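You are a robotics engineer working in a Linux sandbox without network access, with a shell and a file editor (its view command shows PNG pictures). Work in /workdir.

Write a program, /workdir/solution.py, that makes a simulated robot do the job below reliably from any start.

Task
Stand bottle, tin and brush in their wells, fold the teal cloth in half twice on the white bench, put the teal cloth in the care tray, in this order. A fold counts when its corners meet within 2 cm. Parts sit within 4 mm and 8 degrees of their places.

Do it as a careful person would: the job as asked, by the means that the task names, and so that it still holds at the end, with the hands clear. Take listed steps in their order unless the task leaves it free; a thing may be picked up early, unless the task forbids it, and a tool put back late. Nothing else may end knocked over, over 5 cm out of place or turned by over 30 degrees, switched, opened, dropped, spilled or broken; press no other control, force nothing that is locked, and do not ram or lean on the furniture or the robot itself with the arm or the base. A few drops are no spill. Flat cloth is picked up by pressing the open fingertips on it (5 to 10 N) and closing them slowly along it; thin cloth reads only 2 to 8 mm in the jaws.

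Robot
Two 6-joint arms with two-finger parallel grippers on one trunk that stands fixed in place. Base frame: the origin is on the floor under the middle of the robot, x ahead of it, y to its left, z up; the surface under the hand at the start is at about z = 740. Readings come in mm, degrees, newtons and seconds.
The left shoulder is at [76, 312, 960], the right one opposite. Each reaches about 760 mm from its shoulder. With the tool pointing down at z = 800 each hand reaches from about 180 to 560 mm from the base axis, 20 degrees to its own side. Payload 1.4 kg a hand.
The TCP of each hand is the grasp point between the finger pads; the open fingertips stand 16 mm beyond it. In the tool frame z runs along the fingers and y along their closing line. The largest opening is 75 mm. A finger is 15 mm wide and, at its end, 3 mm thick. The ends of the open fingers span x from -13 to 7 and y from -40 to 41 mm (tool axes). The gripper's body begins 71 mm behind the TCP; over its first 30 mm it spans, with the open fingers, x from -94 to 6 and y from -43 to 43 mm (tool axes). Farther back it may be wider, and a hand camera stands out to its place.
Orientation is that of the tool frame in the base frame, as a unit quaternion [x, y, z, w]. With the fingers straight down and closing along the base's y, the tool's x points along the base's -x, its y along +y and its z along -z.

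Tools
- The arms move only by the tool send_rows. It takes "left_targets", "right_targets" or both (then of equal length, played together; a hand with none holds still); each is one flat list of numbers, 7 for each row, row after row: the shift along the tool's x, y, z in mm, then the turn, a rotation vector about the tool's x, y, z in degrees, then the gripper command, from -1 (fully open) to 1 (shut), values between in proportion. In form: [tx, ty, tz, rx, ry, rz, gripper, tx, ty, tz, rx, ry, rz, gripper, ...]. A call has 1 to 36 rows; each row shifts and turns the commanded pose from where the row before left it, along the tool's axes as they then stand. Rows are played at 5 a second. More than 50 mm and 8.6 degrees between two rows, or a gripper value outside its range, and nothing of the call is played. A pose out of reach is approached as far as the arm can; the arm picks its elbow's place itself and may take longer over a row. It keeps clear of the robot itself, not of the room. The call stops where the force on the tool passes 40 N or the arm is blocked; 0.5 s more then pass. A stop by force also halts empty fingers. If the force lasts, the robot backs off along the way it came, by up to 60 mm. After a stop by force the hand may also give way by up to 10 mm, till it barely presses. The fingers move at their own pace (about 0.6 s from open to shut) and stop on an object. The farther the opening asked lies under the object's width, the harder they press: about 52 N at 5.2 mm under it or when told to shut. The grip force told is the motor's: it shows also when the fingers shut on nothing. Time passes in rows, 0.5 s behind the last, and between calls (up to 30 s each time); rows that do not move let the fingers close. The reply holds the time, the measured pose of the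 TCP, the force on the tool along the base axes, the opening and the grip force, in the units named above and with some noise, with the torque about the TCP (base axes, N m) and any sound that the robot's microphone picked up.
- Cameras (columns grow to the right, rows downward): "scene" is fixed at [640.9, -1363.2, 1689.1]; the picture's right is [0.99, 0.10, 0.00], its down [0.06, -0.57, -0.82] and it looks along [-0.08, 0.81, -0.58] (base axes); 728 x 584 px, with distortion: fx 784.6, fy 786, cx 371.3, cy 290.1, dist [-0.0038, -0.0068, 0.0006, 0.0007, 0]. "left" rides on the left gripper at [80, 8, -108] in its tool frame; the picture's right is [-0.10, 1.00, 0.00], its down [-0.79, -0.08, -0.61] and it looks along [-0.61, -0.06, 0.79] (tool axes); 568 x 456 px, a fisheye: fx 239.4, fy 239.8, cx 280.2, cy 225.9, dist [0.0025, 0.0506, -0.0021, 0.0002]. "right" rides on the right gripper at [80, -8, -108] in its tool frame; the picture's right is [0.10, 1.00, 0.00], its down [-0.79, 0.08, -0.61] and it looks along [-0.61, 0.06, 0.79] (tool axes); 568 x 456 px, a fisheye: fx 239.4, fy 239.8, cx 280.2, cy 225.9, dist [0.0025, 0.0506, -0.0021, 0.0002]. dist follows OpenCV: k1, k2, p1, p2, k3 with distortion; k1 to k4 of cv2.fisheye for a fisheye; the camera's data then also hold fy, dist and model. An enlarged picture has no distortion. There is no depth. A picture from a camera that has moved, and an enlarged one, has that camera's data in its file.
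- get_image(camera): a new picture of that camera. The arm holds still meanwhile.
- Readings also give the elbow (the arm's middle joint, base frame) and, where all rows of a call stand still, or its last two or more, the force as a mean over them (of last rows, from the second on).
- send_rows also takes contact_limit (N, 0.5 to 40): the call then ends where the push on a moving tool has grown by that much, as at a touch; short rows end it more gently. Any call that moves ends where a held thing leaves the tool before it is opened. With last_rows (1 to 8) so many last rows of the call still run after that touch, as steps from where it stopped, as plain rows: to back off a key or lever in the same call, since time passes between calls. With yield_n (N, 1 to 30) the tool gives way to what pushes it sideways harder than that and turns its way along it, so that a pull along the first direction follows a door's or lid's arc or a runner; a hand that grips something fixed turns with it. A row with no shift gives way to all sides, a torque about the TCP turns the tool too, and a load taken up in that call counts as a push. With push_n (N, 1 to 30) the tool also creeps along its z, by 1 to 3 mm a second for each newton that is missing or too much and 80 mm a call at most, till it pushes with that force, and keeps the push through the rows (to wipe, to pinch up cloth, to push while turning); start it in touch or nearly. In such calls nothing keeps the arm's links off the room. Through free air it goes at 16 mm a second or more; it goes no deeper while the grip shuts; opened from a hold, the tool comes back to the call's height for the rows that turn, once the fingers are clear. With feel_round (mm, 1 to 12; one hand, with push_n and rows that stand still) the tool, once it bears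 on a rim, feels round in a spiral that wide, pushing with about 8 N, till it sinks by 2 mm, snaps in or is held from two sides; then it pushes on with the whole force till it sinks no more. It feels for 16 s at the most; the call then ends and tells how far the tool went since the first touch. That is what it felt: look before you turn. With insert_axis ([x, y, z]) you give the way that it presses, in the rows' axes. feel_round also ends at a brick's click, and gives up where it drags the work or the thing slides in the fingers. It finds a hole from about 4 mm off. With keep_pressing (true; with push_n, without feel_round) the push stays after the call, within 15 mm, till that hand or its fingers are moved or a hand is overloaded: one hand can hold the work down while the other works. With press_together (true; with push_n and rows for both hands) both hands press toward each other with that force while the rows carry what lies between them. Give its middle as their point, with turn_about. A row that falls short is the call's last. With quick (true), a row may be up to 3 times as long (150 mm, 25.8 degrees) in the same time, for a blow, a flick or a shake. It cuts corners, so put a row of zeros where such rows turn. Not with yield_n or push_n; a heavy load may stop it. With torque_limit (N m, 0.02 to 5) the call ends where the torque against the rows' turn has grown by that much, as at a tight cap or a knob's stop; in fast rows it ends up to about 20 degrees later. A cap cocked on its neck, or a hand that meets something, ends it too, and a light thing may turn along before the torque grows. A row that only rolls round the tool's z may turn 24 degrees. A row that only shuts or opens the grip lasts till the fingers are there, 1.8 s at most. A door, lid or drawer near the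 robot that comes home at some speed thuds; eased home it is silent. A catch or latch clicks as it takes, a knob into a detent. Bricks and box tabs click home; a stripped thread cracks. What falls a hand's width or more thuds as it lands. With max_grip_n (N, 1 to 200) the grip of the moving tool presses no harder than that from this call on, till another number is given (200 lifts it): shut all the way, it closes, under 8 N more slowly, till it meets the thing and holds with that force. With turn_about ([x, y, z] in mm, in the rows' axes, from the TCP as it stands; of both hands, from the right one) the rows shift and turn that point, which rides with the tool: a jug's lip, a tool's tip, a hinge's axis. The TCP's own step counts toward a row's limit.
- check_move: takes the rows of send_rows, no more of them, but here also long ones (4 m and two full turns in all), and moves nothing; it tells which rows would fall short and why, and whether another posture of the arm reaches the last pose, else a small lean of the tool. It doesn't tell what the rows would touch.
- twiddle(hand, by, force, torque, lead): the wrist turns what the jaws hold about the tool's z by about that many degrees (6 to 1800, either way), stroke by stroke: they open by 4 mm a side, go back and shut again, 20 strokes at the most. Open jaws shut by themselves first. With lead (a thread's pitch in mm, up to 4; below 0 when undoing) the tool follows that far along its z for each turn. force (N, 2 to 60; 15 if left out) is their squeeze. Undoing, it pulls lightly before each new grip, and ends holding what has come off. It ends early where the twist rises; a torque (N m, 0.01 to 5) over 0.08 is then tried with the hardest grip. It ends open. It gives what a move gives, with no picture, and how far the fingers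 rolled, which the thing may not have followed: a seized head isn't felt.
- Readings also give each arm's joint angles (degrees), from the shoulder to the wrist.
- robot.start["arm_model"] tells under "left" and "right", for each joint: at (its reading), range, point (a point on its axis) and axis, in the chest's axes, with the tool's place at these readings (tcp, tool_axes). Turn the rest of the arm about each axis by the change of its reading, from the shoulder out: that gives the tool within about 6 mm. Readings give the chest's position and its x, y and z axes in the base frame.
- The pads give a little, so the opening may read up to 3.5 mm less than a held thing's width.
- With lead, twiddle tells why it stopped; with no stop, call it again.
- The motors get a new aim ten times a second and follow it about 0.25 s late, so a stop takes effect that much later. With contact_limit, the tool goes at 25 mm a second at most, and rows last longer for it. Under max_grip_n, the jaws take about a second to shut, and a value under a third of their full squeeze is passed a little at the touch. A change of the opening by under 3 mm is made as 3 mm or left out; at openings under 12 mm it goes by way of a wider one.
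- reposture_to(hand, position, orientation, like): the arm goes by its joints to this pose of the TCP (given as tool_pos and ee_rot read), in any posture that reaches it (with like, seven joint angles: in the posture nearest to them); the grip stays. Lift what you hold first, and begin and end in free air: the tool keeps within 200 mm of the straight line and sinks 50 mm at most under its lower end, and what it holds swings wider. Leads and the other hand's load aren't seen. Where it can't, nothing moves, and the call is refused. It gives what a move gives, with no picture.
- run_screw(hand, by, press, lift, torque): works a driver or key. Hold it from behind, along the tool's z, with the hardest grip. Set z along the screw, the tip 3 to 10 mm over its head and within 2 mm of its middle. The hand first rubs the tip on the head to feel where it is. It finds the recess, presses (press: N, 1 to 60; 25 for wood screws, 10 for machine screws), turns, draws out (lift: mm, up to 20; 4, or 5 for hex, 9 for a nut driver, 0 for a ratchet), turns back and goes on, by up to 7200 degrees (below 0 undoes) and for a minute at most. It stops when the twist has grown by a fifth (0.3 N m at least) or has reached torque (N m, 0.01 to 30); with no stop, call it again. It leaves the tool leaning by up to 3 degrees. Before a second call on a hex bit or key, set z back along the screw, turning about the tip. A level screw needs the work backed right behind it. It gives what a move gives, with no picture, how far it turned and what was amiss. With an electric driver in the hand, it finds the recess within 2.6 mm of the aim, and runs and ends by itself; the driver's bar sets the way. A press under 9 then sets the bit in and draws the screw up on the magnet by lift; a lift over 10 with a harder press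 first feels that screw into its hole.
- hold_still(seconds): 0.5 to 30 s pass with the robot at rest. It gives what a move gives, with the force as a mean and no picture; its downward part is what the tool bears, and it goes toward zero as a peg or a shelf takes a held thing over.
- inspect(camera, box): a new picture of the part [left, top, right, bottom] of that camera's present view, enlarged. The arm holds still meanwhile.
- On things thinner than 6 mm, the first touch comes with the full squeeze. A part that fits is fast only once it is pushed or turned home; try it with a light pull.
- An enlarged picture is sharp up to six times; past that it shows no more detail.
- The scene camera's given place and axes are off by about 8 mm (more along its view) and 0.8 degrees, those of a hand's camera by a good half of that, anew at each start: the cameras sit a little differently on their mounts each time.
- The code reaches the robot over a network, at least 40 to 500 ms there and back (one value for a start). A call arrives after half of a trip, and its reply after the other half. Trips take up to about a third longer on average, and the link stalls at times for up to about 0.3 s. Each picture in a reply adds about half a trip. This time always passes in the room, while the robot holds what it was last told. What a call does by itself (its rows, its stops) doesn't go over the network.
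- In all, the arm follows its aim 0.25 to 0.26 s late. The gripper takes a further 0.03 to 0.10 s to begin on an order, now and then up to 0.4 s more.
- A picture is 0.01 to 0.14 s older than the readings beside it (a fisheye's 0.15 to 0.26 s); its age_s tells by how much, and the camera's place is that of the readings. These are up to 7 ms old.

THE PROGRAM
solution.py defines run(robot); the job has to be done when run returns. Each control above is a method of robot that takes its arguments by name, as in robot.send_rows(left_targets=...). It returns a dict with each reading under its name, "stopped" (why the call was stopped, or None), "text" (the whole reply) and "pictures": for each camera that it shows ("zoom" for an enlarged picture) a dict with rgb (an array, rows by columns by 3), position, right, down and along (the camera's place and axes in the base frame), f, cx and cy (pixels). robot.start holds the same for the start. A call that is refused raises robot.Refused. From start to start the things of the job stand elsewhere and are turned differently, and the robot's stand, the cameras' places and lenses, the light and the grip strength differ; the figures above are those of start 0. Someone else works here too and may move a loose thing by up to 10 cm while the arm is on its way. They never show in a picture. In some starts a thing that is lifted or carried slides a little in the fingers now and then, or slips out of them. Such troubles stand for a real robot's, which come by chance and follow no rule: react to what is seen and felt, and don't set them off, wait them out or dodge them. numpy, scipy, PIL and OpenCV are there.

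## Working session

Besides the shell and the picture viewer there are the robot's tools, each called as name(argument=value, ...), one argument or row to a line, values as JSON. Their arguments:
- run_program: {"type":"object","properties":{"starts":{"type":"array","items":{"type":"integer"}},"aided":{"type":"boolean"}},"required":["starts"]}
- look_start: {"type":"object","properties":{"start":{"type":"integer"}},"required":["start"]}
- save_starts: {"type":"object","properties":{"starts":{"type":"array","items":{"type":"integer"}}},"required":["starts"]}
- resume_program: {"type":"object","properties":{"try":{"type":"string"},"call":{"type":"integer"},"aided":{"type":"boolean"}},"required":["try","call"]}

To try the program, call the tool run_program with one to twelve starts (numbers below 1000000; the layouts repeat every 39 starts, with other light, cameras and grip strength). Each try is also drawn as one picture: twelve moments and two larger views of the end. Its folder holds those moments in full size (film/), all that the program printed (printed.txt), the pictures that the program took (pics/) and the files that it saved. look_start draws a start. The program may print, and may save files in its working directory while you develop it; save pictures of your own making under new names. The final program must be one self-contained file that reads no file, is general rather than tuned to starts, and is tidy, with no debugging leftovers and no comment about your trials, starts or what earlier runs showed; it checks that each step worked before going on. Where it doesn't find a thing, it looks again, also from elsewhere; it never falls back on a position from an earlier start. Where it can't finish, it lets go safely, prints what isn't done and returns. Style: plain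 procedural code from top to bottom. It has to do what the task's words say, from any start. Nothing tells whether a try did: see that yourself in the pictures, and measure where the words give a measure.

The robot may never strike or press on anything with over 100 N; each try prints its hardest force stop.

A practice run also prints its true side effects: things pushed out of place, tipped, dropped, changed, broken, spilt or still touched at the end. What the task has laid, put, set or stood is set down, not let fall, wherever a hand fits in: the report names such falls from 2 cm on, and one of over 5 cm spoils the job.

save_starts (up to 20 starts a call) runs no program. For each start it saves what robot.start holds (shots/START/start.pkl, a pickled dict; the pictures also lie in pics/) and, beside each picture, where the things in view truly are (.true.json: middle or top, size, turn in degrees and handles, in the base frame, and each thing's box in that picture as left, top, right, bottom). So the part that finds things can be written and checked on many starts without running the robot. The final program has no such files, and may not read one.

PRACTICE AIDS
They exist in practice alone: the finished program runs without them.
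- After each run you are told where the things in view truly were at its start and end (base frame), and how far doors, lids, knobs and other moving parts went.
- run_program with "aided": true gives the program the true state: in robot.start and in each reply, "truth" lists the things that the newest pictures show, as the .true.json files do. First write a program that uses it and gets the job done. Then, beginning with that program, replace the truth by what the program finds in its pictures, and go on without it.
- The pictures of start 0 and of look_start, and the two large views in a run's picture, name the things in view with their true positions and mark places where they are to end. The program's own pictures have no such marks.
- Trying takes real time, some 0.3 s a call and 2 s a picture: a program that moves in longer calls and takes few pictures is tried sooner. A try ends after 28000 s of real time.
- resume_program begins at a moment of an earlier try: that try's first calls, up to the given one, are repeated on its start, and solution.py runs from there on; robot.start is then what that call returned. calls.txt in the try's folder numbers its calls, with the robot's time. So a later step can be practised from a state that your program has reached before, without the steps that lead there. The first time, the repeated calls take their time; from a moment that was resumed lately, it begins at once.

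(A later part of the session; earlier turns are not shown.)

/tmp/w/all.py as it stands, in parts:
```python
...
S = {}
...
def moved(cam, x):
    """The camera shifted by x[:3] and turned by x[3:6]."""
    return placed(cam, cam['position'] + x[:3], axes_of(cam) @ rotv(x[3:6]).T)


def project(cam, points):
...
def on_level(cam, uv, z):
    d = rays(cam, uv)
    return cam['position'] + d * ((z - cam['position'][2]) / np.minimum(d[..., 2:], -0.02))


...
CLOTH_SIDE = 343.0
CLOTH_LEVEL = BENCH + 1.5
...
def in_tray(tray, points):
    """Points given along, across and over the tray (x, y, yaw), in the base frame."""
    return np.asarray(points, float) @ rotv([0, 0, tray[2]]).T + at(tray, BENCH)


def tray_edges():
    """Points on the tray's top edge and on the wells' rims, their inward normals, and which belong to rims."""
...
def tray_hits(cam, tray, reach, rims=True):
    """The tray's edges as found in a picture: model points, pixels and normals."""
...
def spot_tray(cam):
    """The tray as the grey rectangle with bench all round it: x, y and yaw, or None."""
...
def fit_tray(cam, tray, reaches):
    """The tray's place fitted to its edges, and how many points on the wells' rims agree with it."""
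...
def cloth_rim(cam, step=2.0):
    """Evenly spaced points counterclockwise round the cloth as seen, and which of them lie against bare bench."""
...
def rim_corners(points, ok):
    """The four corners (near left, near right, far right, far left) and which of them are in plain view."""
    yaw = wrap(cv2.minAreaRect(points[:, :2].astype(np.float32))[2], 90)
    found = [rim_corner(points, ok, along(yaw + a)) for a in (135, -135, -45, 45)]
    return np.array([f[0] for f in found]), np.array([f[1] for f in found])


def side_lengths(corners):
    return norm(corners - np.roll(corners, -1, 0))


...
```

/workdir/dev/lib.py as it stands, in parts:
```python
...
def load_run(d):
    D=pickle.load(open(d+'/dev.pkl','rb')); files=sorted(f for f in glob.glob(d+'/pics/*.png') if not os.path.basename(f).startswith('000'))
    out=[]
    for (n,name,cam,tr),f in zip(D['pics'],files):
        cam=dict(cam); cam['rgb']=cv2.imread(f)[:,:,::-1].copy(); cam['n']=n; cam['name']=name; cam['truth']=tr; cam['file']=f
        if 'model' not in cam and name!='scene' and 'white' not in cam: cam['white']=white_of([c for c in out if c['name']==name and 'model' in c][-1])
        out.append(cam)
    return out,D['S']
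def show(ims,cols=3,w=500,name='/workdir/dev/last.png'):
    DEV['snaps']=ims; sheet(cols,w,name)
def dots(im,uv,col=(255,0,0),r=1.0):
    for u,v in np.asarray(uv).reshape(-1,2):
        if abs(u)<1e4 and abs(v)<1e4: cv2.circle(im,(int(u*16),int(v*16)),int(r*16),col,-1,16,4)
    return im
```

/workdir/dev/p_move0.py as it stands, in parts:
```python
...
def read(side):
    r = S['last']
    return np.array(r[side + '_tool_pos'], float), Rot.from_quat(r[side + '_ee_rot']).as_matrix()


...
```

```bash
cd /workdir; python3 dev/a23.py 072 | tr -d '\n' | sed 's/start/\nstart/g'; echo; cut -c1-260 runs/072_start44/log.txt; cat src/d_survey.py
```

```text
start39 S611/0/0 P(2.8,11.5,2.0),(3.6,5.9,2.5) T36/26 F1 c0-c3[8,-4,9] c1-c2[-1,4,11] S328/0/0 P(6.4,25.4,5.0) L93/5.0 F2 [[10,-2],[6,7],[3,-2]] max 13 R0 p 10  S208/0/0 P(4.0,16.9,3.0) END [[9,0],[6,1],[4,-6]] max 11 INTRAY [-97.2 -91.7] [ 76.4 106.3] 0
start40 S560/0/0 P(3.2,8.9,2.3),(2.8,5.7,1.9) T36/26 F1 c0-c3[3,-6,10] c1-c2[-6,1,11] S276/0/0 P(4.7,54.4,4.7) L89/4.6 F2 [[7,-3],[1,6],[2,-5]] max 13 R0 p 0 0 S174/0/0 P(3.7,37.3,3.2) END [[6,-2],[1,2],[2,-6]] max 9 INTRAY [-94.4 -93.3] [80.8 93.9] -4
start41 S570/0/0 P(3.0,8.4,2.1),(3.0,7.0,2.1) T36/26 F1 c0-c3[3,-4,9] c1-c2[-4,4,11] S451/0/0 P(5.5,35.1,4.6) L89/4.6 F2 [[6,-2],[-3,-3],[3,-6]] max 15 R0 p 0 0 S103/0/0 P(4.1,36.5,3.5) END [[6,-1],[-1,-2],[3,-6]] max 13 INTRAY [-102.5  -98.3] [76.8 77.6] -2
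start42 S570/0/0 P(2.2,57.7,2.2),(2.8,5.8,1.9) T36/26 F1 c0-c3[4,0,8] c1-c2[-2,9,11] S421/0/0 P(4.6,58.3,4.7) L99/4.5 F2 [[5,0],[8,-4],[7,-10]] max 16 R0 p 0 0 S168/0/0 P(3.6,57.7,3.7) END [[7,-1],[9,-6],[8,-11]] max 16 INTRAY [-93.5 -98.3] [83.3 85.4] -2
start82 S587/0/0 P(3.0,8.5,2.1),(3.5,8.5,2.5) T36/26 F1 c0-c3[-5,-4,16] c1-c2[-4,5,9] S275/0/0 P(4.3,50.0,4.1) L99/4.1 F2 [[4,-2],[0,4],[1,-2]] max 13 R1116 F2 [[4,-2],[1,4],[2,-1]] max 12 R0 p 0 0 S171/0/0 P(3.8,50.5,3.6) END [[3,-2],[-1,0],[1,-4]] max 10 INTRAY [-97.6 -93. ] [ 80.6 110.8] -7
start44
start45 S501/0/0 P(2.8,9.9,2.0),(2.8,12.2,2.0) T36/26 F1 c0-c3[5,-4,10] c1-c2[-3,4,12] S311/0/0 P(6.2,25.1,4.9) L90/4.9 F2 [[8,-1],[6,0],[7,-6]] max 13 R0 p 5 - S169/0/0 P(3.5,52.5,3.4) END [[7,-1],[7,-3],[7,-7]] max 13 INTRAY [-98.  -98.1] [75.3 90.6] -3
start46 S525/0/0 P(2.9,7.4,2.0),(2.9,12.3,2.1) T36/26 F1 c0-c3[-1,-5,16] c1-c2[-12,7,11] S277/0/0 P(6.5,20.4,4.9) L88/4.5 F2 [[6,-2],[2,9],[7,1]] max 13 R1611 F2 [[6,-2],[3,9],[9,1]] max 12 R11 p 0 0 S145/0/0 P(3.6,25.2,2.8) END [[5,-1],[5,1],[10,-6]] max 13 INTRAY [ -95.7 -100. ] [79.7 97.1] -1
start59 S605/0/0 P(3.1,8.0,2.2),(2.8,10.0,2.0) T36/26 F1 c0-c3[4,-3,10] c1-c2[-3,5,12] S316/0/0 P(5.0,56.6,5.0) L93/4.6 F2 [[7,-2],[7,3],[6,-3]] max 9 R0 p 0 0 S201/0/0 P(3.5,56.0,3.5) END [[6,-1],[6,-1],[6,-6]] max 10 INTRAY [-102.6  -97.3] [76.1 93.8] -4
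start67 S616/0/0 P(3.1,8.1,2.2),(3.1,8.0,2.2) T36/26 F1 c0-c3[2,-3,9] c1-c2[-3,5,11] S405/0/0 P(4.5,57.8,4.6) L86/4.6 F2 [[5,-1],[-1,9],[0,2]] max 12 R16 p 15  S156/0/0 P(3.6,20.4,2.7) END [[5,-1],[0,6],[2,0]] max 9 INTRAY [-107.8 -103.8] [77.7 81. ] -3
start76 S536/0/0 P(2.7,18.5,2.0),(2.3,57.7,2.3) T36/26 F1 c0-c3[3,-4,10] c1-c2[-3,3,12] S288/0/0 P(4.9,58.1,5.0) L91/4.7 F2 [[6,-1],[3,6],[3,0]] max 8 R0 p 0 0 S162/0/0 P(3.4,58.1,3.5) END [[7,-1],[4,2],[3,-2]] max 7 INTRAY [-104.2  -95.8] [72.5 93.7] -2
start77 ! in row 1 (left hand): the force on the tool passed its limi ! in row 4 (right hand): the held thing left the tool; the co
  #1 picture scene 
  #2 t2.1 l n5 p[321.4 304.  997.8] d[ 1.4  4.  -2.2] dR[-0.   0.5  0.5] F[-5.1 -0.5 -3.7] w74.9 g0.0  
  #2 t2.1 r n5 p[ 249.9 -294.9 1000.2] d[-0.1  5.1  0.2] dR[ 0.   0.3 -0.2] F[2.2 2.2 0.5] w74.9 g0.1  
  #3 picture scene 
  #4 picture scene zoom
  #5 picture scene zoom
  #6 t5.6 l n4 p[ 248.5  300.8 1000.6] d[-1.5  0.8  0.6] dR[-0.1  0.1 -0.1] F[0.6 0.6 0.9] w74.9 g0.1  
  #6 t5.6 r n4 p[ 231.3 -379.2  999.9] d[-0.9  1.1 -0.1] dR[-0.3  0.1 -0. ] F[ 1.8 -0.5 -0.5] w74.9 g0.0  
  #7 picture scene 
  #8 picture scene zoom
  #9 picture scene zoom
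  #10 t9.8 l n7 p[ 295.4  408.9 1001.2] d[-0.3 -1.   1.2] dR[ 0.1 -0.3 -0.3] F[-2.1 -0.4 -1.3] w74.9 g0.0  
  #10 t9.8 r n7 p[ 232.3 -222.6  998.9] d[ 0.1 -2.9 -1.1] dR[ 0.3  0.1 -0.1] F[-0.1 -1.2  0.1] w74.9 g0.0  
  #11 picture scene 
  #12 picture scene zoom
  #13 picture scene zoom
  #14 t14.4 l n10 p[ 298.5  189.  1000.3] d[ 2.8 -1.1  0.3] dR[-0.3 -0.1  1. ] F[ 1.5 -1.1  1.2] w74.9 g0.1  
  #14 t14.4 r n10 p[ 180.8 -445.1 1000.5] d[-1.3  0.4  0.5] dR[-0.3  0.1  0.3] F[-0.2  2.  -1.6] w74.9 g0.0  
  #15 picture scene 
  #16 picture scene zoom
  #17 picture scene zoom
  #18 t18.3 l n7 p[321.2 298.2 999.5] d[ 1.2 -1.8 -0.5] dR[ 0.   0.  -0.5] F[-1.3 -0.8 -0.1] w74.9 g0.1  
  #18 t18.3 r n7 p[ 250.8 -300.6  999.9] d[ 0.8 -0.6 -0.1] dR[ 0.2 -0.1 -0.1] F[ 4.  -2.3  1.9] w74.9 g0.2  
real time 39.76203894615173


# ---------------------------------------------------------------- the cloth and the tray in pictures

CLOTH_SIDE = 343.0
CLOTH_LEVEL = BENCH + 1.5
TEAL = 0.22
TRAY_HALF = (145.0, 111.0)
TRAY_FLOOR = BENCH + 4.0
# For each well: its middle along and across the tray, its rim's height over the bench, its outer half sizes and corner radius.
WELLS = {'bottle': (110.0, 81.5, 24.0, 25.0, 25.0, 25.0),
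         'tin': (110.0, 23.5, 17.0, 29.0, 29.0, 29.0),
         'brush': (110.0, -58.0, 18.0, 19.4, 44.4, 2.5)}


def in_tray(tray, points):
    """Points given along, across and over the tray (x, y, yaw), in the base frame."""
    return np.asarray(points, float) @ rotv([0, 0, tray[2]]).T + at(tray, BENCH)


def tray_edges():
    """Points on the tray's top edge and on the wells' rims, their inward normals, and which belong to rims."""
    points, inward = rounded_box(*TRAY_HALF, 12.0, 5.0)
    parts = [(points + 23.0 * UP, inward, np.zeros(len(points), bool))]
    for x, y, z, hx, hy, r in WELLS.values():
        points, inward = rounded_box(hx, hy, r, 3.0)
        parts.append((points + [x, y, z], inward, np.ones(len(points), bool)))
    return [np.concatenate(column) for column in zip(*parts)]


def tray_hits(cam, tray, reach, rims=True):
    """The tray's edges as found in a picture: model points, pixels and normals."""
    local, inward, rim = tray_edges()
    points, inward = in_tray(tray, local), inward @ rotv([0, 0, tray[2]]).T
    tangents = np.cross(inward, UP)
    light = colours(cam).mean(2)
    hits, n, rise = edge_search(cam, -light, points, tangents, inward, reach)
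    ok = ~rim & (rise > 0.04) & (np.sum(unit(cam['position'] - points) * inward, 1) > 0.1)
    ok &= (sample(light, hits - 3 * n) > 0.5) & (sample(light, hits + 3 * n) < 0.7)
    if rims:
        rim_hits, rim_n, rise = edge_search(cam, light, points, tangents, inward, reach)
        hits[rim], n[rim] = rim_hits[rim], rim_n[rim]
        ok |= rim & (rise > 0.012) & (sample(light, rim_hits + 3 * rim_n) < 0.8)
    ok &= ~behind_hand(cam, hits)
    return local[ok], hits[ok], n[ok], rim[ok]


def spot_tray(cam):
    """The tray as the grey rectangle with bench all round it: x, y and yaw, or None."""
    res = 4.0
    grid = level_grid(np.array([520.0, 0.0, BENCH + 14]), (480, 760), res)
    c = sample(colours(cam), project(cam, grid))
    light, teal = c.mean(2), tealness(c) > 0.2
    grey = (light > 0.08) & (light < 0.62) & (np.ptp(c, axis=2) < 0.45 * c.max(2)) & ~teal
    bench = (light > 0.62) | teal
    patch = level_grid(np.zeros(3), (220, 220), res)
    best = (0.0, None)
    for yaw in range(-90, 90, 5):
        d = np.max(np.abs(patch @ rotv([0, 0, yaw]))[..., :2] - TRAY_HALF, axis=2)
        inside, ring = (d < -4).astype(np.float32), ((d > 6) & (d < 34)).astype(np.float32)
        score = cv2.filter2D(grey.astype(np.float32), -1, inside / inside.sum(), borderType=cv2.BORDER_CONSTANT)
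        score *= cv2.filter2D(bench.astype(np.float32), -1, ring / ring.sum(), borderType=cv2.BORDER_CONSTANT)
        k = np.unravel_index(np.argmax(score), score.shape)
        if score[k] > best[0]:
            best = score[k], np.array([*grid[k][:2], yaw])
    return best[1] if best[0] > 0.5 else None


def fit_tray(cam, tray, reaches):
    """The tray's place fitted to its edges, and how many points on the wells' rims agree with it."""
    start, agree = np.array(tray, float), 0
    for reach in reaches:
        local, hits, n, rim = tray_hits(cam, tray, reach, rims=reach < 6)
        if len(local) < 20:
            return tray, 0
        fit = least_squares(lambda x: np.r_[np.sum((project(cam, in_tray(x, local)) - hits) * n, 1), (x - start) / 20],
                            tray, loss='cauchy', f_scale=max(0.7, reach / 5))
        tray, agree = fit.x, int(np.sum(rim & (np.abs(fit.fun[:-3]) < 1.5)))
    return tray, agree


def cloth_mask(cam):
    """The largest teal patch of a picture, with the pale sheen on its creases."""
    mask = cv2.morphologyEx((tealness(colours(cam)) > cam.get('teal', TEAL)).astype(np.uint8), cv2.MORPH_OPEN, np.ones((3, 3)))
    size = 2 * int(cam['f'] / 260) + 1
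    mask = cv2.morphologyEx(mask, cv2.MORPH_CLOSE, np.ones((size, size)))
    count, labels, stats, _ = cv2.connectedComponentsWithStats(mask)
    return labels == 1 + np.argmax(stats[1:, cv2.CC_STAT_AREA]) if count > 1 else mask > 0


def cloth_rim(cam, step=2.0):
    """Evenly spaced points counterclockwise round the cloth as seen, and which of them lie against bare bench."""
    contours = cv2.findContours(cloth_mask(cam).astype(np.uint8), cv2.RETR_EXTERNAL, cv2.CHAIN_APPROX_NONE)[0]
    if not contours or max(len(c) for c in contours) < 60:
        return np.zeros((0, 3)), np.zeros(0, bool)
    uv = gaussian_filter1d(max(contours, key=len)[:, 0].astype(float), 1.2, axis=0, mode='wrap')
    points = on_level(cam, uv, CLOTH_LEVEL)
    if cv2.contourArea(points[:, :2].astype(np.float32), True) < 0:
        points = points[::-1]
    run = np.r_[0, np.cumsum(norm(np.diff(points, axis=0)))]
    marks = np.linspace(0, run[-1], int(np.clip(run[-1] / step, 20, 3000)), endpoint=False)
    points = np.stack([np.interp(marks, run, points[:, i]) for i in range(3)], -1)
    hits, n, ok = cloth_hits(cam, points, rim_tangents(points), 3)
    return np.where(ok[:, None], on_level(cam, hits, CLOTH_LEVEL), points), ok


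def rim_tangents(points):
    return unit(np.roll(points, -2, 0) - np.roll(points, 2, 0))


def cloth_hits(cam, points, tangents, reach):
    c = colours(cam)
    hits, n, rise = edge_search(cam, -c[..., 0], points, tangents, np.cross(UP, tangents), reach)
    inner, outer = sample(c, hits + 4 * n), sample(c, hits - 4 * n)
    return hits, n, (rise > 0.03) & (tealness(inner) > cam.get('teal', TEAL) - 0.02) & (tealness(outer) < 0.12) & (outer[:, 0] > 0.42)


def rim_corner(points, ok, toward):
    """The cloth's corner that stands out most in this direction, and whether both its edges are in plain view."""
    k = int(np.argmax(points @ toward))
    lines, seen = [], True
    for sense in (-1, 1):
        span = (k + sense * np.arange(2, 11)) % len(points)
        mid = points[span, :2].mean(0)
        normal = np.linalg.svd(points[span, :2] - mid)[2][1]
        lines.append([*normal, normal @ mid])
        seen &= bool(ok[span].mean() > 0.6)
    lines = np.array(lines)
    if abs(np.linalg.det(lines[:, :2])) > 0.5:
        corner = at(np.linalg.solve(lines[:, :2], lines[:, 2]), CLOTH_LEVEL)
        if norm(corner - points[k]) < 6:
            return corner, seen
    return points[k], False


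def rim_corners(points, ok):
    """The four corners (near left, near right, far right, far left) and which of them are in plain view."""
    yaw = wrap(cv2.minAreaRect(points[:, :2].astype(np.float32))[2], 90)
    found = [rim_corner(points, ok, along(yaw + a)) for a in (135, -135, -45, 45)]
    return np.array([f[0] for f in found]), np.array([f[1] for f in found])


def side_lengths(corners):
    return norm(corners - np.roll(corners, -1, 0))


def hides(side, pose, points):
    """How far the arm keeps off the scene camera's lines of sight to these points."""
    eye = S['scene_view']['position']
    joints = np.vstack([links(side, joints_for(side, *pose)[0]), pose[0]])
    body = np.concatenate([np.linspace(a, b, 6) for a, b in zip(joints, joints[1:])]) - eye
    return norm(np.cross(body[:, None], unit(points - eye)[None])).min() - 60


def park_pose(side, points, rank=0):
    """A pose high over the near edge of the bench at which the arm hides the least of these points, or the next best."""
    poses = [(at(arm_base(side) + r * along(-SIGN[side] * a), 1000.0), tool(-SIGN[side] * a, 8))
             for r in (190, 260) for a in ((0, -25, 25) if side == 'left' else (0, -25, -50, -75, 25))]
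    poses.sort(key=lambda pose: 0.01 * (abs(pose[0][1] - arm_base(side)[1]) - pose[0][0]) - min(hides(side, pose, points), 30))
    return poses[rank]


def patch(centre, half):
    return level_grid(at(centre, BENCH), (half, half), half / 3).reshape(-1, 3)


def bench_points(half=(240, 480), step=60.0):
    return level_grid(np.array([520.0, 30.0, BENCH]), half, step).reshape(-1, 3)


def park(robot, sides, points=None, rank=0):
    poses = {s: park_pose(s, bench_points() if points is None else points, rank) for s in sides}
    ways = {s: [over(s, where(s)), pose] if where(s)[0][2] < SAFE - 15 else [pose] for s, pose in poses.items()
            if row_count(where(s), pose, 20.0, 10.0) > 1}
    if ways:
        travel(robot, ways)


def survey(robot):
    """Finds the tray and the open cloth, and rights the scene camera by their sizes. Gives whether it did."""
    cam = picture(robot, 'scene')
    rim, ok = cloth_rim(cam)
    if len(rim) < 300:
        return False
    cloth_cam = close_up(robot, 'scene', np.r_[rim + [15, 15, 0], rim - [15, 15, 0]])
    corners, seen = rim_corners(*cloth_rim(cloth_cam))
    whole = seen & np.roll(seen, -1)
    if not whole.any() or np.abs(side_lengths(corners) - CLOTH_SIDE).max() > 50:
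        return False
    corner_pixels = project(cloth_cam, corners)

    def cloth_misfit(x):
        lengths = side_lengths(on_level(moved(cloth_cam['told'], x), corner_pixels, CLOTH_LEVEL))
        return np.r_[whole * (lengths - CLOTH_SIDE) / 1.2, x[:3] / 8, x[3:6] / 0.5]
    x = least_squares(cloth_misfit, np.zeros(6), loss='soft_l1').x
    S['scene_view'] = moved({**cam, **cam['told']}, x)
    tray = spot_tray(S['scene_view'])
    if tray is None:
        return False
    tray_cam = close_up(robot, 'scene', around(at(tray, BENCH), 180, 24))
    fits = [fit_tray(moved({**tray_cam, **tray_cam['told']}, x), tray + [0, 0, turn], (40, 24, 12, 8, 5, 3)) for turn in (0, 90, 180, -90)]
    tray, agree = max(fits, key=lambda f: f[1])
    if agree < 30:
        return False
    x = np.r_[x, tray]
    for reach in (5, 3):
        local, hits, n, _ = tray_hits(moved({**tray_cam, **tray_cam['told']}, x), x[6:], reach)
        x = least_squares(lambda x: np.r_[cloth_misfit(x), np.sum((project(moved(tray_cam['told'], x), in_tray(x[6:], local)) - hits) * n, 1) / 2],
                          x, loss='soft_l1').x
    log('survey', agree, x, cloth_misfit(x)[:4])  #DEV
    S['scene_error'], S['tray'] = x[:6], np.array([*x[6:8], wrap(x[8])])
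    S['scene_view'] = moved({**cam, **cam['told']}, x)
    rim, ok = cloth_rim(moved({**cloth_cam, **cloth_cam['told']}, x))
    S['corners'] = rim_corners(rim, ok)[0]
    ok &= cKDTree(S['corners']).query(rim)[0] > 7
    S['outline'] = rim[ok], rim_tangents(rim)[ok]
    return True


# ---------------------------------------------------------------- fitting the errors of the arms

FINGERTIPS = np.array([[5.5, -39.15, 16.0], [5.5, 40.35, 16.0]])


def finger_points(opening):
    """Corner points of each finger in the tool frame."""
    shape = np.array([[6, 0, 16], [6, 3.5, 16], [-9, 0, 16], [-9, 3.5, 16], [7, 0, 0], [7, 9, 0], [-20, 0, -2], [-20, 9, -2],
                      [7, 0, -58], [7, 27, -52], [-62, 0, -58], [-62, 27, -52]], float)
    return [(shape + [0, opening / 2, 0]) * [1, sense, 1] for sense in (-1, 1)]


def hand_mask(cam):
    """The part of a hand's picture that the hand itself may cover."""
    if 'hand_mask' not in cam:
        mask = np.zeros(cam['rgb'].shape[:2], np.uint8)
        p, R = cam['hand']
        body = np.array([[x, y, z] for x in (-94, 7) for y in (-46, 46) for z in (-58, -100)], float)
        for part in (*finger_points(cam['opening']), body):
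            edges = (part[:, None, None] + (part[None, :, None] - part[:, None, None]) * np.linspace(0, 1, 6)[:, None]).reshape(-1, 3)
            edges = edges[(edges @ R.T + p - cam['position']) @ cam['along'] > 10]
            cv2.fillConvexPoly(mask, cv2.convexHull(np.round(project(cam, edges @ R.T + p)).astype(np.int32)), 1)
        size = 2 * int(cam['f'] / 100) + 1
        cam['hand_mask'] = cv2.dilate(mask, np.ones((size, size)))
    return cam['hand_mask']


def behind_hand(cam, uv):
    return sample(hand_mask(cam), uv) > 0 if 'hand' in cam else np.zeros(len(uv), bool)


def spot_fingertip(cam, guess):
    """The pixel of the point of a dark finger that stands up into the picture near guess, or None."""
    uv = np.stack(np.meshgrid(np.arange(-30, 30, 0.25), np.arange(-34, 34, 0.25)), -1) + guess
    light = cv2.GaussianBlur(cam['rgb'].max(2).astype(np.float32), (0, 0), 0.6)
    patch = cv2.remap(light, uv[..., 0].astype(np.float32), uv[..., 1].astype(np.float32), cv2.INTER_CUBIC)
    dark, bright = np.percentile(patch[-30:], 8), np.median(patch[:100])
    labels = cv2.connectedComponents((patch < (dark + bright) / 2).astype(np.uint8))[1]
    if bright < 2.2 * dark or not labels[-1].any():
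        return None
    finger = labels == np.bincount(labels[-1][labels[-1] > 0]).argmax()
    top = np.nonzero(finger.any(1))[0][0]
    if not (8 < top < 225 and 18 < finger[top + 12].sum() < 34 and 42 < finger[top + 40].sum() < 60):
        return None
    return np.array([uv[top + 6][finger[top + 6], 0].mean(), uv[top, 0, 1]])


def sight(cam, rough):
    """The camera's pose from the cloth's outline and the tray in its picture, with its weight; None where they don't show."""
    points, tangents = S['outline']
    spread = np.array([25, 25, 15, 4, 4, 4.0])
    x = np.zeros(6)
    if rough:
        rim, ok = cloth_rim(cam, 8.0)
        if ok.sum() < 30:
            return None
        uv, tree = project(cam, rim[ok]), cKDTree(points)
        for scale in (25, 8, 3):
            x = least_squares(lambda x: np.r_[tree.query(on_level(moved(cam, x), uv, CLOTH_LEVEL))[0], x / spread],
                              x, loss='cauchy', f_scale=scale, x_scale=spread, diff_step=None, max_nfev=40).x
    for reach in (8, 4, 2):
        now = moved(cam, x)
        hits, n, ok = cloth_hits(now, points[::2], tangents[::2], reach)
        model, hits, n = points[::2][ok], hits[ok], n[ok]
        if reach < 8:
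            now['hand_mask'] = hand_mask(cam)
            local, more, more_n, _ = tray_hits(now, S['tray'], reach, rims=False)
            model, hits, n = np.r_[model, in_tray(S['tray'], local)], np.r_[hits, more], np.r_[n, more_n]
        if len(model) < 70:
            return None
        fit = least_squares(lambda x: np.r_[np.sum((project(moved(cam, x), model) - hits) * n, 1), x / spread],
                            x, loss='cauchy', f_scale=max(0.5, reach / 5))
        x = fit.x
    if np.median(np.abs(fit.fun[:-6])) > 0.45:
        return None
    doubt = np.linalg.inv(fit.jac.T @ fit.jac) * 1.5 + np.diag([0.9, 0.9, 0.9, 0.17, 0.17, 0.17]) ** 2
    seen = moved(cam, x)
    return seen['position'], axes_of(seen), np.linalg.inv(np.linalg.cholesky(doubt))


def learn(cam):
    """Adds what a hand's picture tells of that arm's errors and fits them anew. Gives the picture with the camera righted."""
    side = cam['side']
    if cam['opening'] > 74:
        p, R = cam['reading']
        for tip in FINGERTIPS:
            uv = spot_fingertip(cam, project(cam['told'], p + R @ tip))
            if uv is not None:
                S['tips'][side].append((tip, rays(cam['told'], uv) @ axes_of(cam['told']).T))
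    seen = sight(cam, len(S['sightings'][side]) < 3) if 'outline' in S else None
    if seen:
        S['sightings'][side].append((cam['told'], cam['reading'], *seen))

    def misfit(errors):
        out = [errors / ERROR_SPREAD]
        for told, pose, position, axes, weight in S['sightings'][side]:
            model = as_mounted(side, told, pose, errors)
            out.append(weight @ np.r_[position - model['position'], vec_of(axes.T @ axes_of(model))])
        mounted = as_mounted(side, cam['told'], cam['reading'], errors)
        p, R = true_pose(side, cam['reading'], errors)
        out += [(unit(axes_of(mounted) @ (p + R @ tip - mounted['position'])) - ray)[:2] / 0.004 for tip, ray in S['tips'][side][:12]]
        return np.concatenate(out)
    S['errors'][side] = least_squares(misfit, S['errors'][side], loss='soft_l1', f_scale=2.0, x_scale=ERROR_SPREAD, max_nfev=12).x
    righted = as_mounted(side, {**cam, **cam['told']}, cam['reading'], S['errors'][side])
    righted.pop('hand_mask', None)
    righted['hand'] = true_pose(side, cam['reading'])
    log_learn(cam, righted, seen)  #DEV
    return righted


def calibrate(robot, side):
    """Looks at the cloth from several postures of one arm. Gives whether enough of them told where the hand is."""
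    middle, s = S['corners'].mean(0), SIGN[side]
    far = at(S['tray'], 0) + [40, 40, 0] if side == 'right' else middle + [20, 230, 0]
    views = [(middle + [-110, 110 * s, 0], -25 * s, 0), (middle + [-70, -20 * s, 0], -10 * s, 30),
             (middle + [-130, 170 * s, 0], -95 * s, 0), (far, -50 * s, 15), (middle + [-120, 30 * s, 0], 45 * s, 0)]
    for place, yaw, pitch in views:
        travel(robot, {side: leaned(side, (at(place, BENCH + 175), tool(yaw, pitch)), 8)})
        wait(robot, [side])
        learn(picture(robot, side))
    return len(S['sightings'][side]) >= 3


def find_tray(robot):
    """Finds the tray anew in the scene camera's view. Gives whether it did."""
    for rank in range(3):
        park(robot, SIDES, patch(S['tray'], 130), rank)
        guess = S['tray']
        if rank:
            guess = spot_tray(picture(robot, 'scene'))
            if guess is None:
                continue
            guess[2] = S['tray'][2] + wrap(guess[2] - S['tray'][2], 180)
        cam = close_up(robot, 'scene', around(at(guess, BENCH), 180, 24))
        tray = fit_tray(cam, guess, (24, 12, 8, 5, 3) if rank else (12, 8, 5, 3))[0]
        local, hits, n, rim = tray_hits(cam, tray, 3)
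        fits = np.abs(np.sum((project(cam, in_tray(tray, local)) - hits) * n, 1)) < 1.5
        log('find_tray', rank, tray, np.sum(fits & ~rim), np.sum(fits & rim))  #DEV
        if np.sum(fits) > 70:
            S['tray'] = tray
            return True
    return False


def cloth_in_place(robot):
    """Whether the cloth's outline still lies where the survey saw it."""
    points, tangents = S['outline']
    return cloth_hits(close_up(robot, 'scene', points), points, tangents, 3)[2].mean() > 0.6


def get_bearings(robot):
    """Surveys the bench and fits the errors of both arms. Gives whether it did."""
    picture(robot, 'scene')
    for rank in range(4):
        park(robot, SIDES, rank=rank)
        if survey(robot):
            S['sightings'] = {s: [] for s in SIDES}
            told = []
            for side in SIDES:
                told.append(calibrate(robot, side))
                park(robot, [side], rank=rank)
            if all(told) and cloth_in_place(robot):
                return True
    return False
```

```bash
cd /workdir; cat src/c_see.py; cat dev/lib.py; ls runs/072_start44/pics
```

```text
# ---------------------------------------------------------------- cameras and edges

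def axes_of(cam):
    return np.array([cam['right'], cam['down'], cam['along']])


def placed(cam, position, axes):
    return {**cam, 'position': position, 'right': axes[0], 'down': axes[1], 'along': axes[2]}


def moved(cam, x):
    """The camera shifted by x[:3] and turned by x[3:6]."""
    return placed(cam, cam['position'] + x[:3], axes_of(cam) @ rotv(x[3:6]).T)


def project(cam, points):
    d = (np.asarray(points, float) - cam['position']) @ axes_of(cam).T
    if cam.get('model') == 'fisheye':
        rho = np.maximum(norm(d[..., :2]), 1e-9)
        t = np.arctan2(rho, d[..., 2])
        xy = d[..., :2] * (t * np.polyval([*cam['dist'][::-1], 1], t * t) / rho)[..., None]
    else:
        xy = d[..., :2] / np.maximum(d[..., 2:], 1.0)
        if cam.get('dist') is not None:
            k1, k2, p1, p2, k3 = cam['dist']
            x, y = np.clip(xy[..., 0], -1, 1), np.clip(xy[..., 1], -1, 1)
            r2 = x * x + y * y
            g = r2 * (k1 + r2 * (k2 + r2 * k3))
            xy = xy + np.stack([x * g + 2 * p1 * x * y + p2 * (r2 + 2 * x * x), y * g + p1 * (r2 + 2 * y * y) + 2 * p2 * x * y], -1)
    return xy * [cam['f'], cam.get('fy', cam['f'])] + [cam['cx'], cam['cy']]


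def rays(cam, uv):
    xy = (np.asarray(uv, float) - [cam['cx'], cam['cy']]) / [cam['f'], cam.get('fy', cam['f'])]
    if cam.get('model') == 'fisheye':
        rho = np.maximum(norm(xy), 1e-9)
        t = rho
        for _ in range(12):
            t = (t + rho / np.polyval([*cam['dist'][::-1], 1], t * t)) / 2
        d = np.concatenate([xy * (np.sin(t) / rho)[..., None], np.cos(t)[..., None]], -1)
    else:
        if cam.get('dist') is not None:
            xy = cv2.undistortPoints(xy.reshape(-1, 1, 2), np.eye(3), np.asarray(cam['dist'], float)).reshape(xy.shape)
        d = np.concatenate([xy, np.ones_like(xy[..., :1])], -1)
    return unit(d @ axes_of(cam))


def on_level(cam, uv, z):
    d = rays(cam, uv)
    return cam['position'] + d * ((z - cam['position'][2]) / np.minimum(d[..., 2:], -0.02))


def in_view(cam, uv, margin=4):
    h, w = cam['rgb'].shape[:2]
    ok = (uv[..., 0] > margin) & (uv[..., 0] < w - 1 - margin) & (uv[..., 1] > margin) & (uv[..., 1] < h - 1 - margin)
    return ok & (norm(uv - [cam['cx'], cam['cy']]) < 272) if cam.get('model') == 'fisheye' else ok


def sample(image, uv):
    uv = np.asarray(uv, np.float32)
    flat = uv.ndim == 2
    uv = uv[:, None] if flat else uv
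    out = cv2.remap(image, uv[..., 0].copy(), uv[..., 1].copy(), cv2.INTER_LINEAR)
    return out[:, 0] if flat else out


def level_grid(centre, half, res):
    """Points on the level of centre; columns run along x and rows along y."""
    gx, gy = np.meshgrid(np.arange(-half[0], half[0] + res / 2, res), np.arange(-half[1], half[1] + res / 2, res))
    return np.stack([gx, gy, 0 * gx], -1) + centre


def white_of(cam):
    """The colour of the bench in a picture."""
    if 'white' not in cam:
        some = cv2.GaussianBlur(cam['rgb'], (0, 0), 0.8)[::4, ::4].reshape(-1, 3).astype(np.float32)
        pale = some[some.min(1) > 0.68 * some.max(1)]
        pale = pale if len(pale) > 50 else some
        light = pale.sum(1)
        cam['white'] = np.maximum(np.median(pale[(light >= np.percentile(light, 85)) & (light <= np.percentile(light, 98))], 0), 1)
    return cam['white']


def colours(cam):
    """The picture with the white of the bench scaled to one."""
    if 'colours' not in cam:
        cam['colours'] = cv2.GaussianBlur(cam['rgb'].astype(np.float32), (0, 0), 0.8) / white_of(cam)
    return cam['colours']


def tealness(c):
    r, g, b = c[..., 0], c[..., 1], c[..., 2]
    return np.minimum(g - r, 2 * (g - b) + 0.4 * g) / (g + 0.1)


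def steepest(cam, image, uv, n, reach, either=False):
    """Looks from pixels along their normals for the steepest rise of image. Gives the pixels found and the rises."""
    steps = np.arange(-reach - 3, reach + 3.1, 0.5)
    rise = 2 * gaussian_filter1d(sample(image, uv[:, None] + steps[None, :, None] * n[:, None]), 2, axis=1, order=1)
    rise = np.abs(rise) if either else rise
    k, i = np.argmax(rise[:, 6:-6], 1) + 6, np.arange(len(uv))
    a, b, c = rise[i, k - 1], rise[i, k], rise[i, k + 1]
    hits = uv + (steps[k] + 0.25 * np.clip((a - c) / np.minimum(a - 2 * b + c, -1e-9), -1, 1))[:, None] * n
    return hits, b * (in_view(cam, hits) & (b >= a) & (b >= c))


def edge_search(cam, image, points, tangents, inward, reach):
    """Looks across a model's edges for the steepest rise of image inward. Gives pixels, their normals and the rises."""
    uv = project(cam, points)
    t = unit(project(cam, points + tangents) - uv)
    n = np.stack([-t[:, 1], t[:, 0]], -1)
    n *= np.where(np.sum((project(cam, points + inward) - uv) * n, 1) < 0, -1, 1)[:, None]
    hits, rise = steepest(cam, image, uv, n, reach)
    return hits, n, rise


def rounded_box(hx, hy, r, step):
    """Points round a level rectangle with round corners, and their inward normals."""
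    points, inward = [], []
    for k, (sx, sy) in enumerate([(1, 1), (-1, 1), (-1, -1), (1, -1)]):
        centre = np.array([sx * (hx - r), sy * (hy - r), 0.0])
        for a in np.linspace(0, 90, max(2, int(1.6 * r / step)), endpoint=False):
            points.append(centre + r * along(90 * k + a))
            inward.append(-along(90 * k + a))
        for s in np.arange(0, 2 * ((hy if k % 2 else hx) - r), step):
            points.append(centre + r * along(90 * k + 90) + s * along(90 * k + 180))
            inward.append(-along(90 * k + 90))
    return np.array(points), np.array(inward)


def as_mounted(side, cam, pose, errors):
    """The hand's camera where it truly is, from where it is told to be with the hand reading pose."""
    p, R = true_pose(side, pose, errors)
    turn = R @ pose[1].T
    return placed(cam, p + turn @ (cam['position'] - pose[0]) + R @ errors[10:13], axes_of(cam) @ (rotv(R @ errors[13:16]) @ turn).T)


def picture(robot, name, box=None):
    """A new picture of a camera, or of a part of its view, with the camera where it truly is."""
    if box is None:
        told = note(robot.get_image(camera=name))['pictures'][name]
    else:
        told = note(robot.inspect(camera=name, box=box))['pictures']['zoom']
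    told = {k: np.asarray(v, float) if k in ('position', 'right', 'down', 'along') else v for k, v in told.items()}
    if name == 'scene':
        cam = moved(told, S.get('scene_error', np.zeros(6)))
    else:
        cam = as_mounted(name, told, reading(name), S['errors'][name])
        cam.update(side=name, reading=reading(name), hand=where(name), opening=width(name))
    cam['told'] = {k: v for k, v in told.items() if k != 'rgb'}
    if box is None:
        S[name + '_view'] = cam
    elif name != 'scene':
        cam['white'] = white_of(S[name + '_view'])
    log_picture(name, cam)  #DEV
    return cam


def close_up(robot, name, points):
    """An enlarged picture that takes in these points."""
    cam = S[name + '_view']
    if name != 'scene':
        cam = as_mounted(name, cam['told'], cam['reading'], S['errors'][name])
        p, R = true_pose(name, S[name + '_view']['reading'])
        points = (np.asarray(points) - where(name)[0]) @ where(name)[1] @ R.T + p
    h, w = S[name + '_view']['rgb'].shape[:2]
    uv = project(cam, points)
    low = np.clip(uv.min(0) - 4, 0, [w - 41, h - 41])
    high = np.clip(uv.max(0) + 4, low + 40, [w - 1, h - 1])
    return picture(robot, name, [int(low[0]), int(low[1]), int(high[0]), int(high[1])])


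def around(centre, half, height=0.0):
    return np.array([[sx * half, sy * half, z] for sx in (-1, 1) for sy in (-1, 1) for z in (0, height)]) + centre
import glob,os,json
_cwd=os.getcwd(); os.makedirs('/tmp/w',exist_ok=True); _src=''.join(open(f).read() for f in sorted(glob.glob('/workdir/src/[a-y]_*.py'))); os.chdir('/tmp/w'); open('/tmp/w/all.py','w').write(_src); exec(compile(_src,'/tmp/w/all.py','exec')); os.chdir(_cwd)
np.set_printoptions(suppress=True,precision=1,linewidth=200)
def load_run(d):
    D=pickle.load(open(d+'/dev.pkl','rb')); files=sorted(f for f in glob.glob(d+'/pics/*.png') if not os.path.basename(f).startswith('000'))
    out=[]
    for (n,name,cam,tr),f in zip(D['pics'],files):
        cam=dict(cam); cam['rgb']=cv2.imread(f)[:,:,::-1].copy(); cam['n']=n; cam['name']=name; cam['truth']=tr; cam['file']=f
        if 'model' not in cam and name!='scene' and 'white' not in cam: cam['white']=white_of([c for c in out if c['name']==name and 'model' in c][-1])
        out.append(cam)
    return out,D['S']
def show(ims,cols=3,w=500,name='/workdir/dev/last.png'):
    DEV['snaps']=ims; sheet(cols,w,name)
def dots(im,uv,col=(255,0,0),r=1.0):
    for u,v in np.asarray(uv).reshape(-1,2):
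        if abs(u)<1e4 and abs(v)<1e4: cv2.circle(im,(int(u*16),int(v*16)),int(r*16),col,-1,16,4)
    return im
000_left.json
000_left.png
000_right.json
000_right.png
000_scene.json
000_scene.png
001_scene.json
001_scene.png
003_scene.json
003_scene.png
004_zoom.json
004_zoom.png
005_zoom.json
005_zoom.png
007_scene.json
007_scene.png
008_zoom.json
008_zoom.png
009_zoom.json
009_zoom.png
011_scene.json
011_scene.png
012_zoom.json
012_zoom.png
013_zoom.json
013_zoom.png
015_scene.json
015_scene.png
016_zoom.json
016_zoom.png
017_zoom.json
017_zoom.png
```

```bash
cd /workdir; cat > dev/a62.py <<'E'
exec(open('/workdir/dev/lib.py').read())
import sys
cams,S_=load_run(sys.argv[1]); S.clear(); S.update(S_)
cam,cloth_cam,tray_cam=cams[1:4]
corners, seen = rim_corners(*cloth_rim(cloth_cam)); whole = seen & np.roll(seen, -1)
print(corners,seen,side_lengths(corners))
corner_pixels = project(cloth_cam, corners)
def cloth_misfit(x):
    lengths = side_lengths(on_level(moved(cloth_cam['told'], x), corner_pixels, CLOTH_LEVEL))
    return np.r_[whole * (lengths - CLOTH_SIDE) / 1.2, x[:3] / 8, x[3:6] / 0.5]
x = least_squares(cloth_misfit, np.zeros(6), loss='soft_l1').x
print(x)
S['scene_view'] = moved({**cam, **cam['told']}, x)
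tray = spot_tray(S['scene_view']); print(tray)
tc=moved({**tray_cam, **tray_cam['told']}, x)
ims=[cam['rgb']]
for turn in (0,90,180,-90):
    f=fit_tray(tc, tray + [0, 0, turn], (40, 24, 12, 8, 5, 3)); print(f)
    im=tc['rgb'].copy(); dots(im,project(tc,in_tray(f[0],tray_edges()[0]))); l,h,n,r=tray_hits(tc,f[0],3); dots(im,h,(0,255,0)); ims.append(im)
ims.append(tc['rgb'])
show(ims,3,600)
E
python3 dev/a62.py runs/072_start44
```

```text
[[ 381.5  114.1  741.5]
 [ 382.4 -227.2  741.5]
 [ 721.2 -234.1  741.5]
 [ 720.5  106.4  741.5]] [ True  True  True  True] [341.3 338.8 340.5 339.1]
[ 0.   0.  10.7 -0.1 -0.1 -0. ]
[ 228. -516.   75.]
(array([ 244. , -516.9,   90.3]), 16)
(array([ 228., -516.,  165.]), 0)
(array([ 244.3, -518.7,  270. ]), 13)
(array([ 228., -516.,  -15.]), 0)
```

View /workdir/dev/last.png

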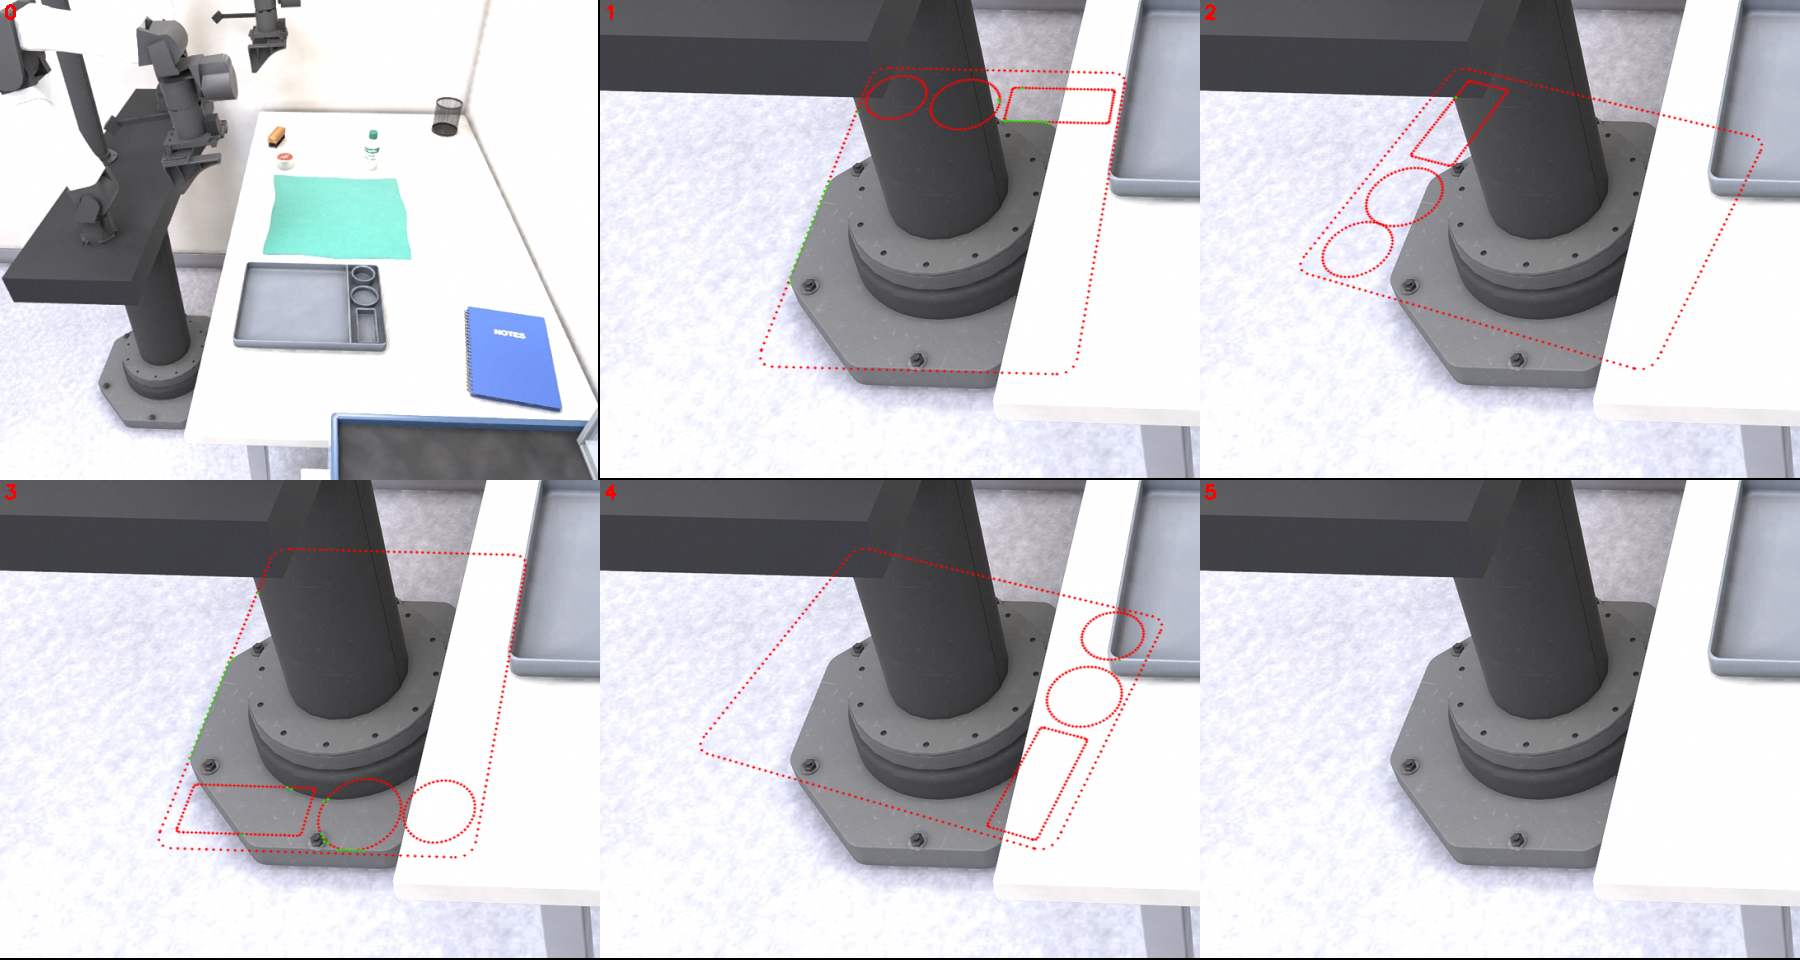

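save_starts(
  starts=[1000,1001,1002,1003,1004,1005,1006,1007,1008,1009,1010,1011,1012,1013,1014,1015,1016,1017,1018,44],
)

```text
shots/1000: start.pkl, pics/000_scene.true.json, pics/000_right.true.json, pics/000_left.true.json
shots/1001: start.pkl, pics/000_scene.true.json, pics/000_right.true.json, pics/000_left.true.json
shots/1002: start.pkl, pics/000_scene.true.json, pics/000_right.true.json, pics/000_left.true.json
shots/1003: start.pkl, pics/000_scene.true.json, pics/000_right.true.json, pics/000_left.true.json
shots/1004: start.pkl, pics/000_scene.true.json, pics/000_right.true.json, pics/000_left.true.json
shots/1005: start.pkl, pics/000_scene.true.json, pics/000_right.true.json, pics/000_left.true.json
shots/1006: start.pkl, pics/000_scene.true.json, pics/000_right.true.json, pics/000_left.true.json
shots/1007: start.pkl, pics/000_scene.true.json, pics/000_right.true.json, pics/000_left.true.json
shots/1008: start.pkl, pics/000_scene.true.json, pics/000_right.true.json, pics/000_left.true.json
shots/1009: start.pkl, pics/000_scene.true.json, pics/000_right.true.json, pics/000_left.true.json
shots/1010: start.pkl, pics/000_scene.true.json, pics/000_right.true.json, pics/000_left.true.json
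shots/1011: start.pkl, pics/000_scene.true.json, pics/000_right.true.json, pics/000_left.true.json
shots/1012: start.pkl, pics/000_scene.true.json, pics/000_right.true.json, pics/000_left.true.json
shots/1013: start.pkl, pics/000_scene.true.json, pics/000_right.true.json, pics/000_left.true.json
shots/1014: start.pkl, pics/000_scene.true.json, pics/000_right.true.json, pics/000_left.true.json
shots/1015: start.pkl, pics/000_scene.true.json, pics/000_right.true.json, pics/000_left.true.json
shots/1016: start.pkl, pics/000_scene.true.json, pics/000_right.true.json, pics/000_left.true.json
shots/1017: start.pkl, pics/000_scene.true.json, pics/000_right.true.json, pics/000_left.true.json
shots/1018: start.pkl, pics/000_scene.true.json, pics/000_right.true.json, pics/000_left.true.json
shots/44: start.pkl, pics/000_scene.true.json, pics/000_right.true.json, pics/000_left.true.json
```

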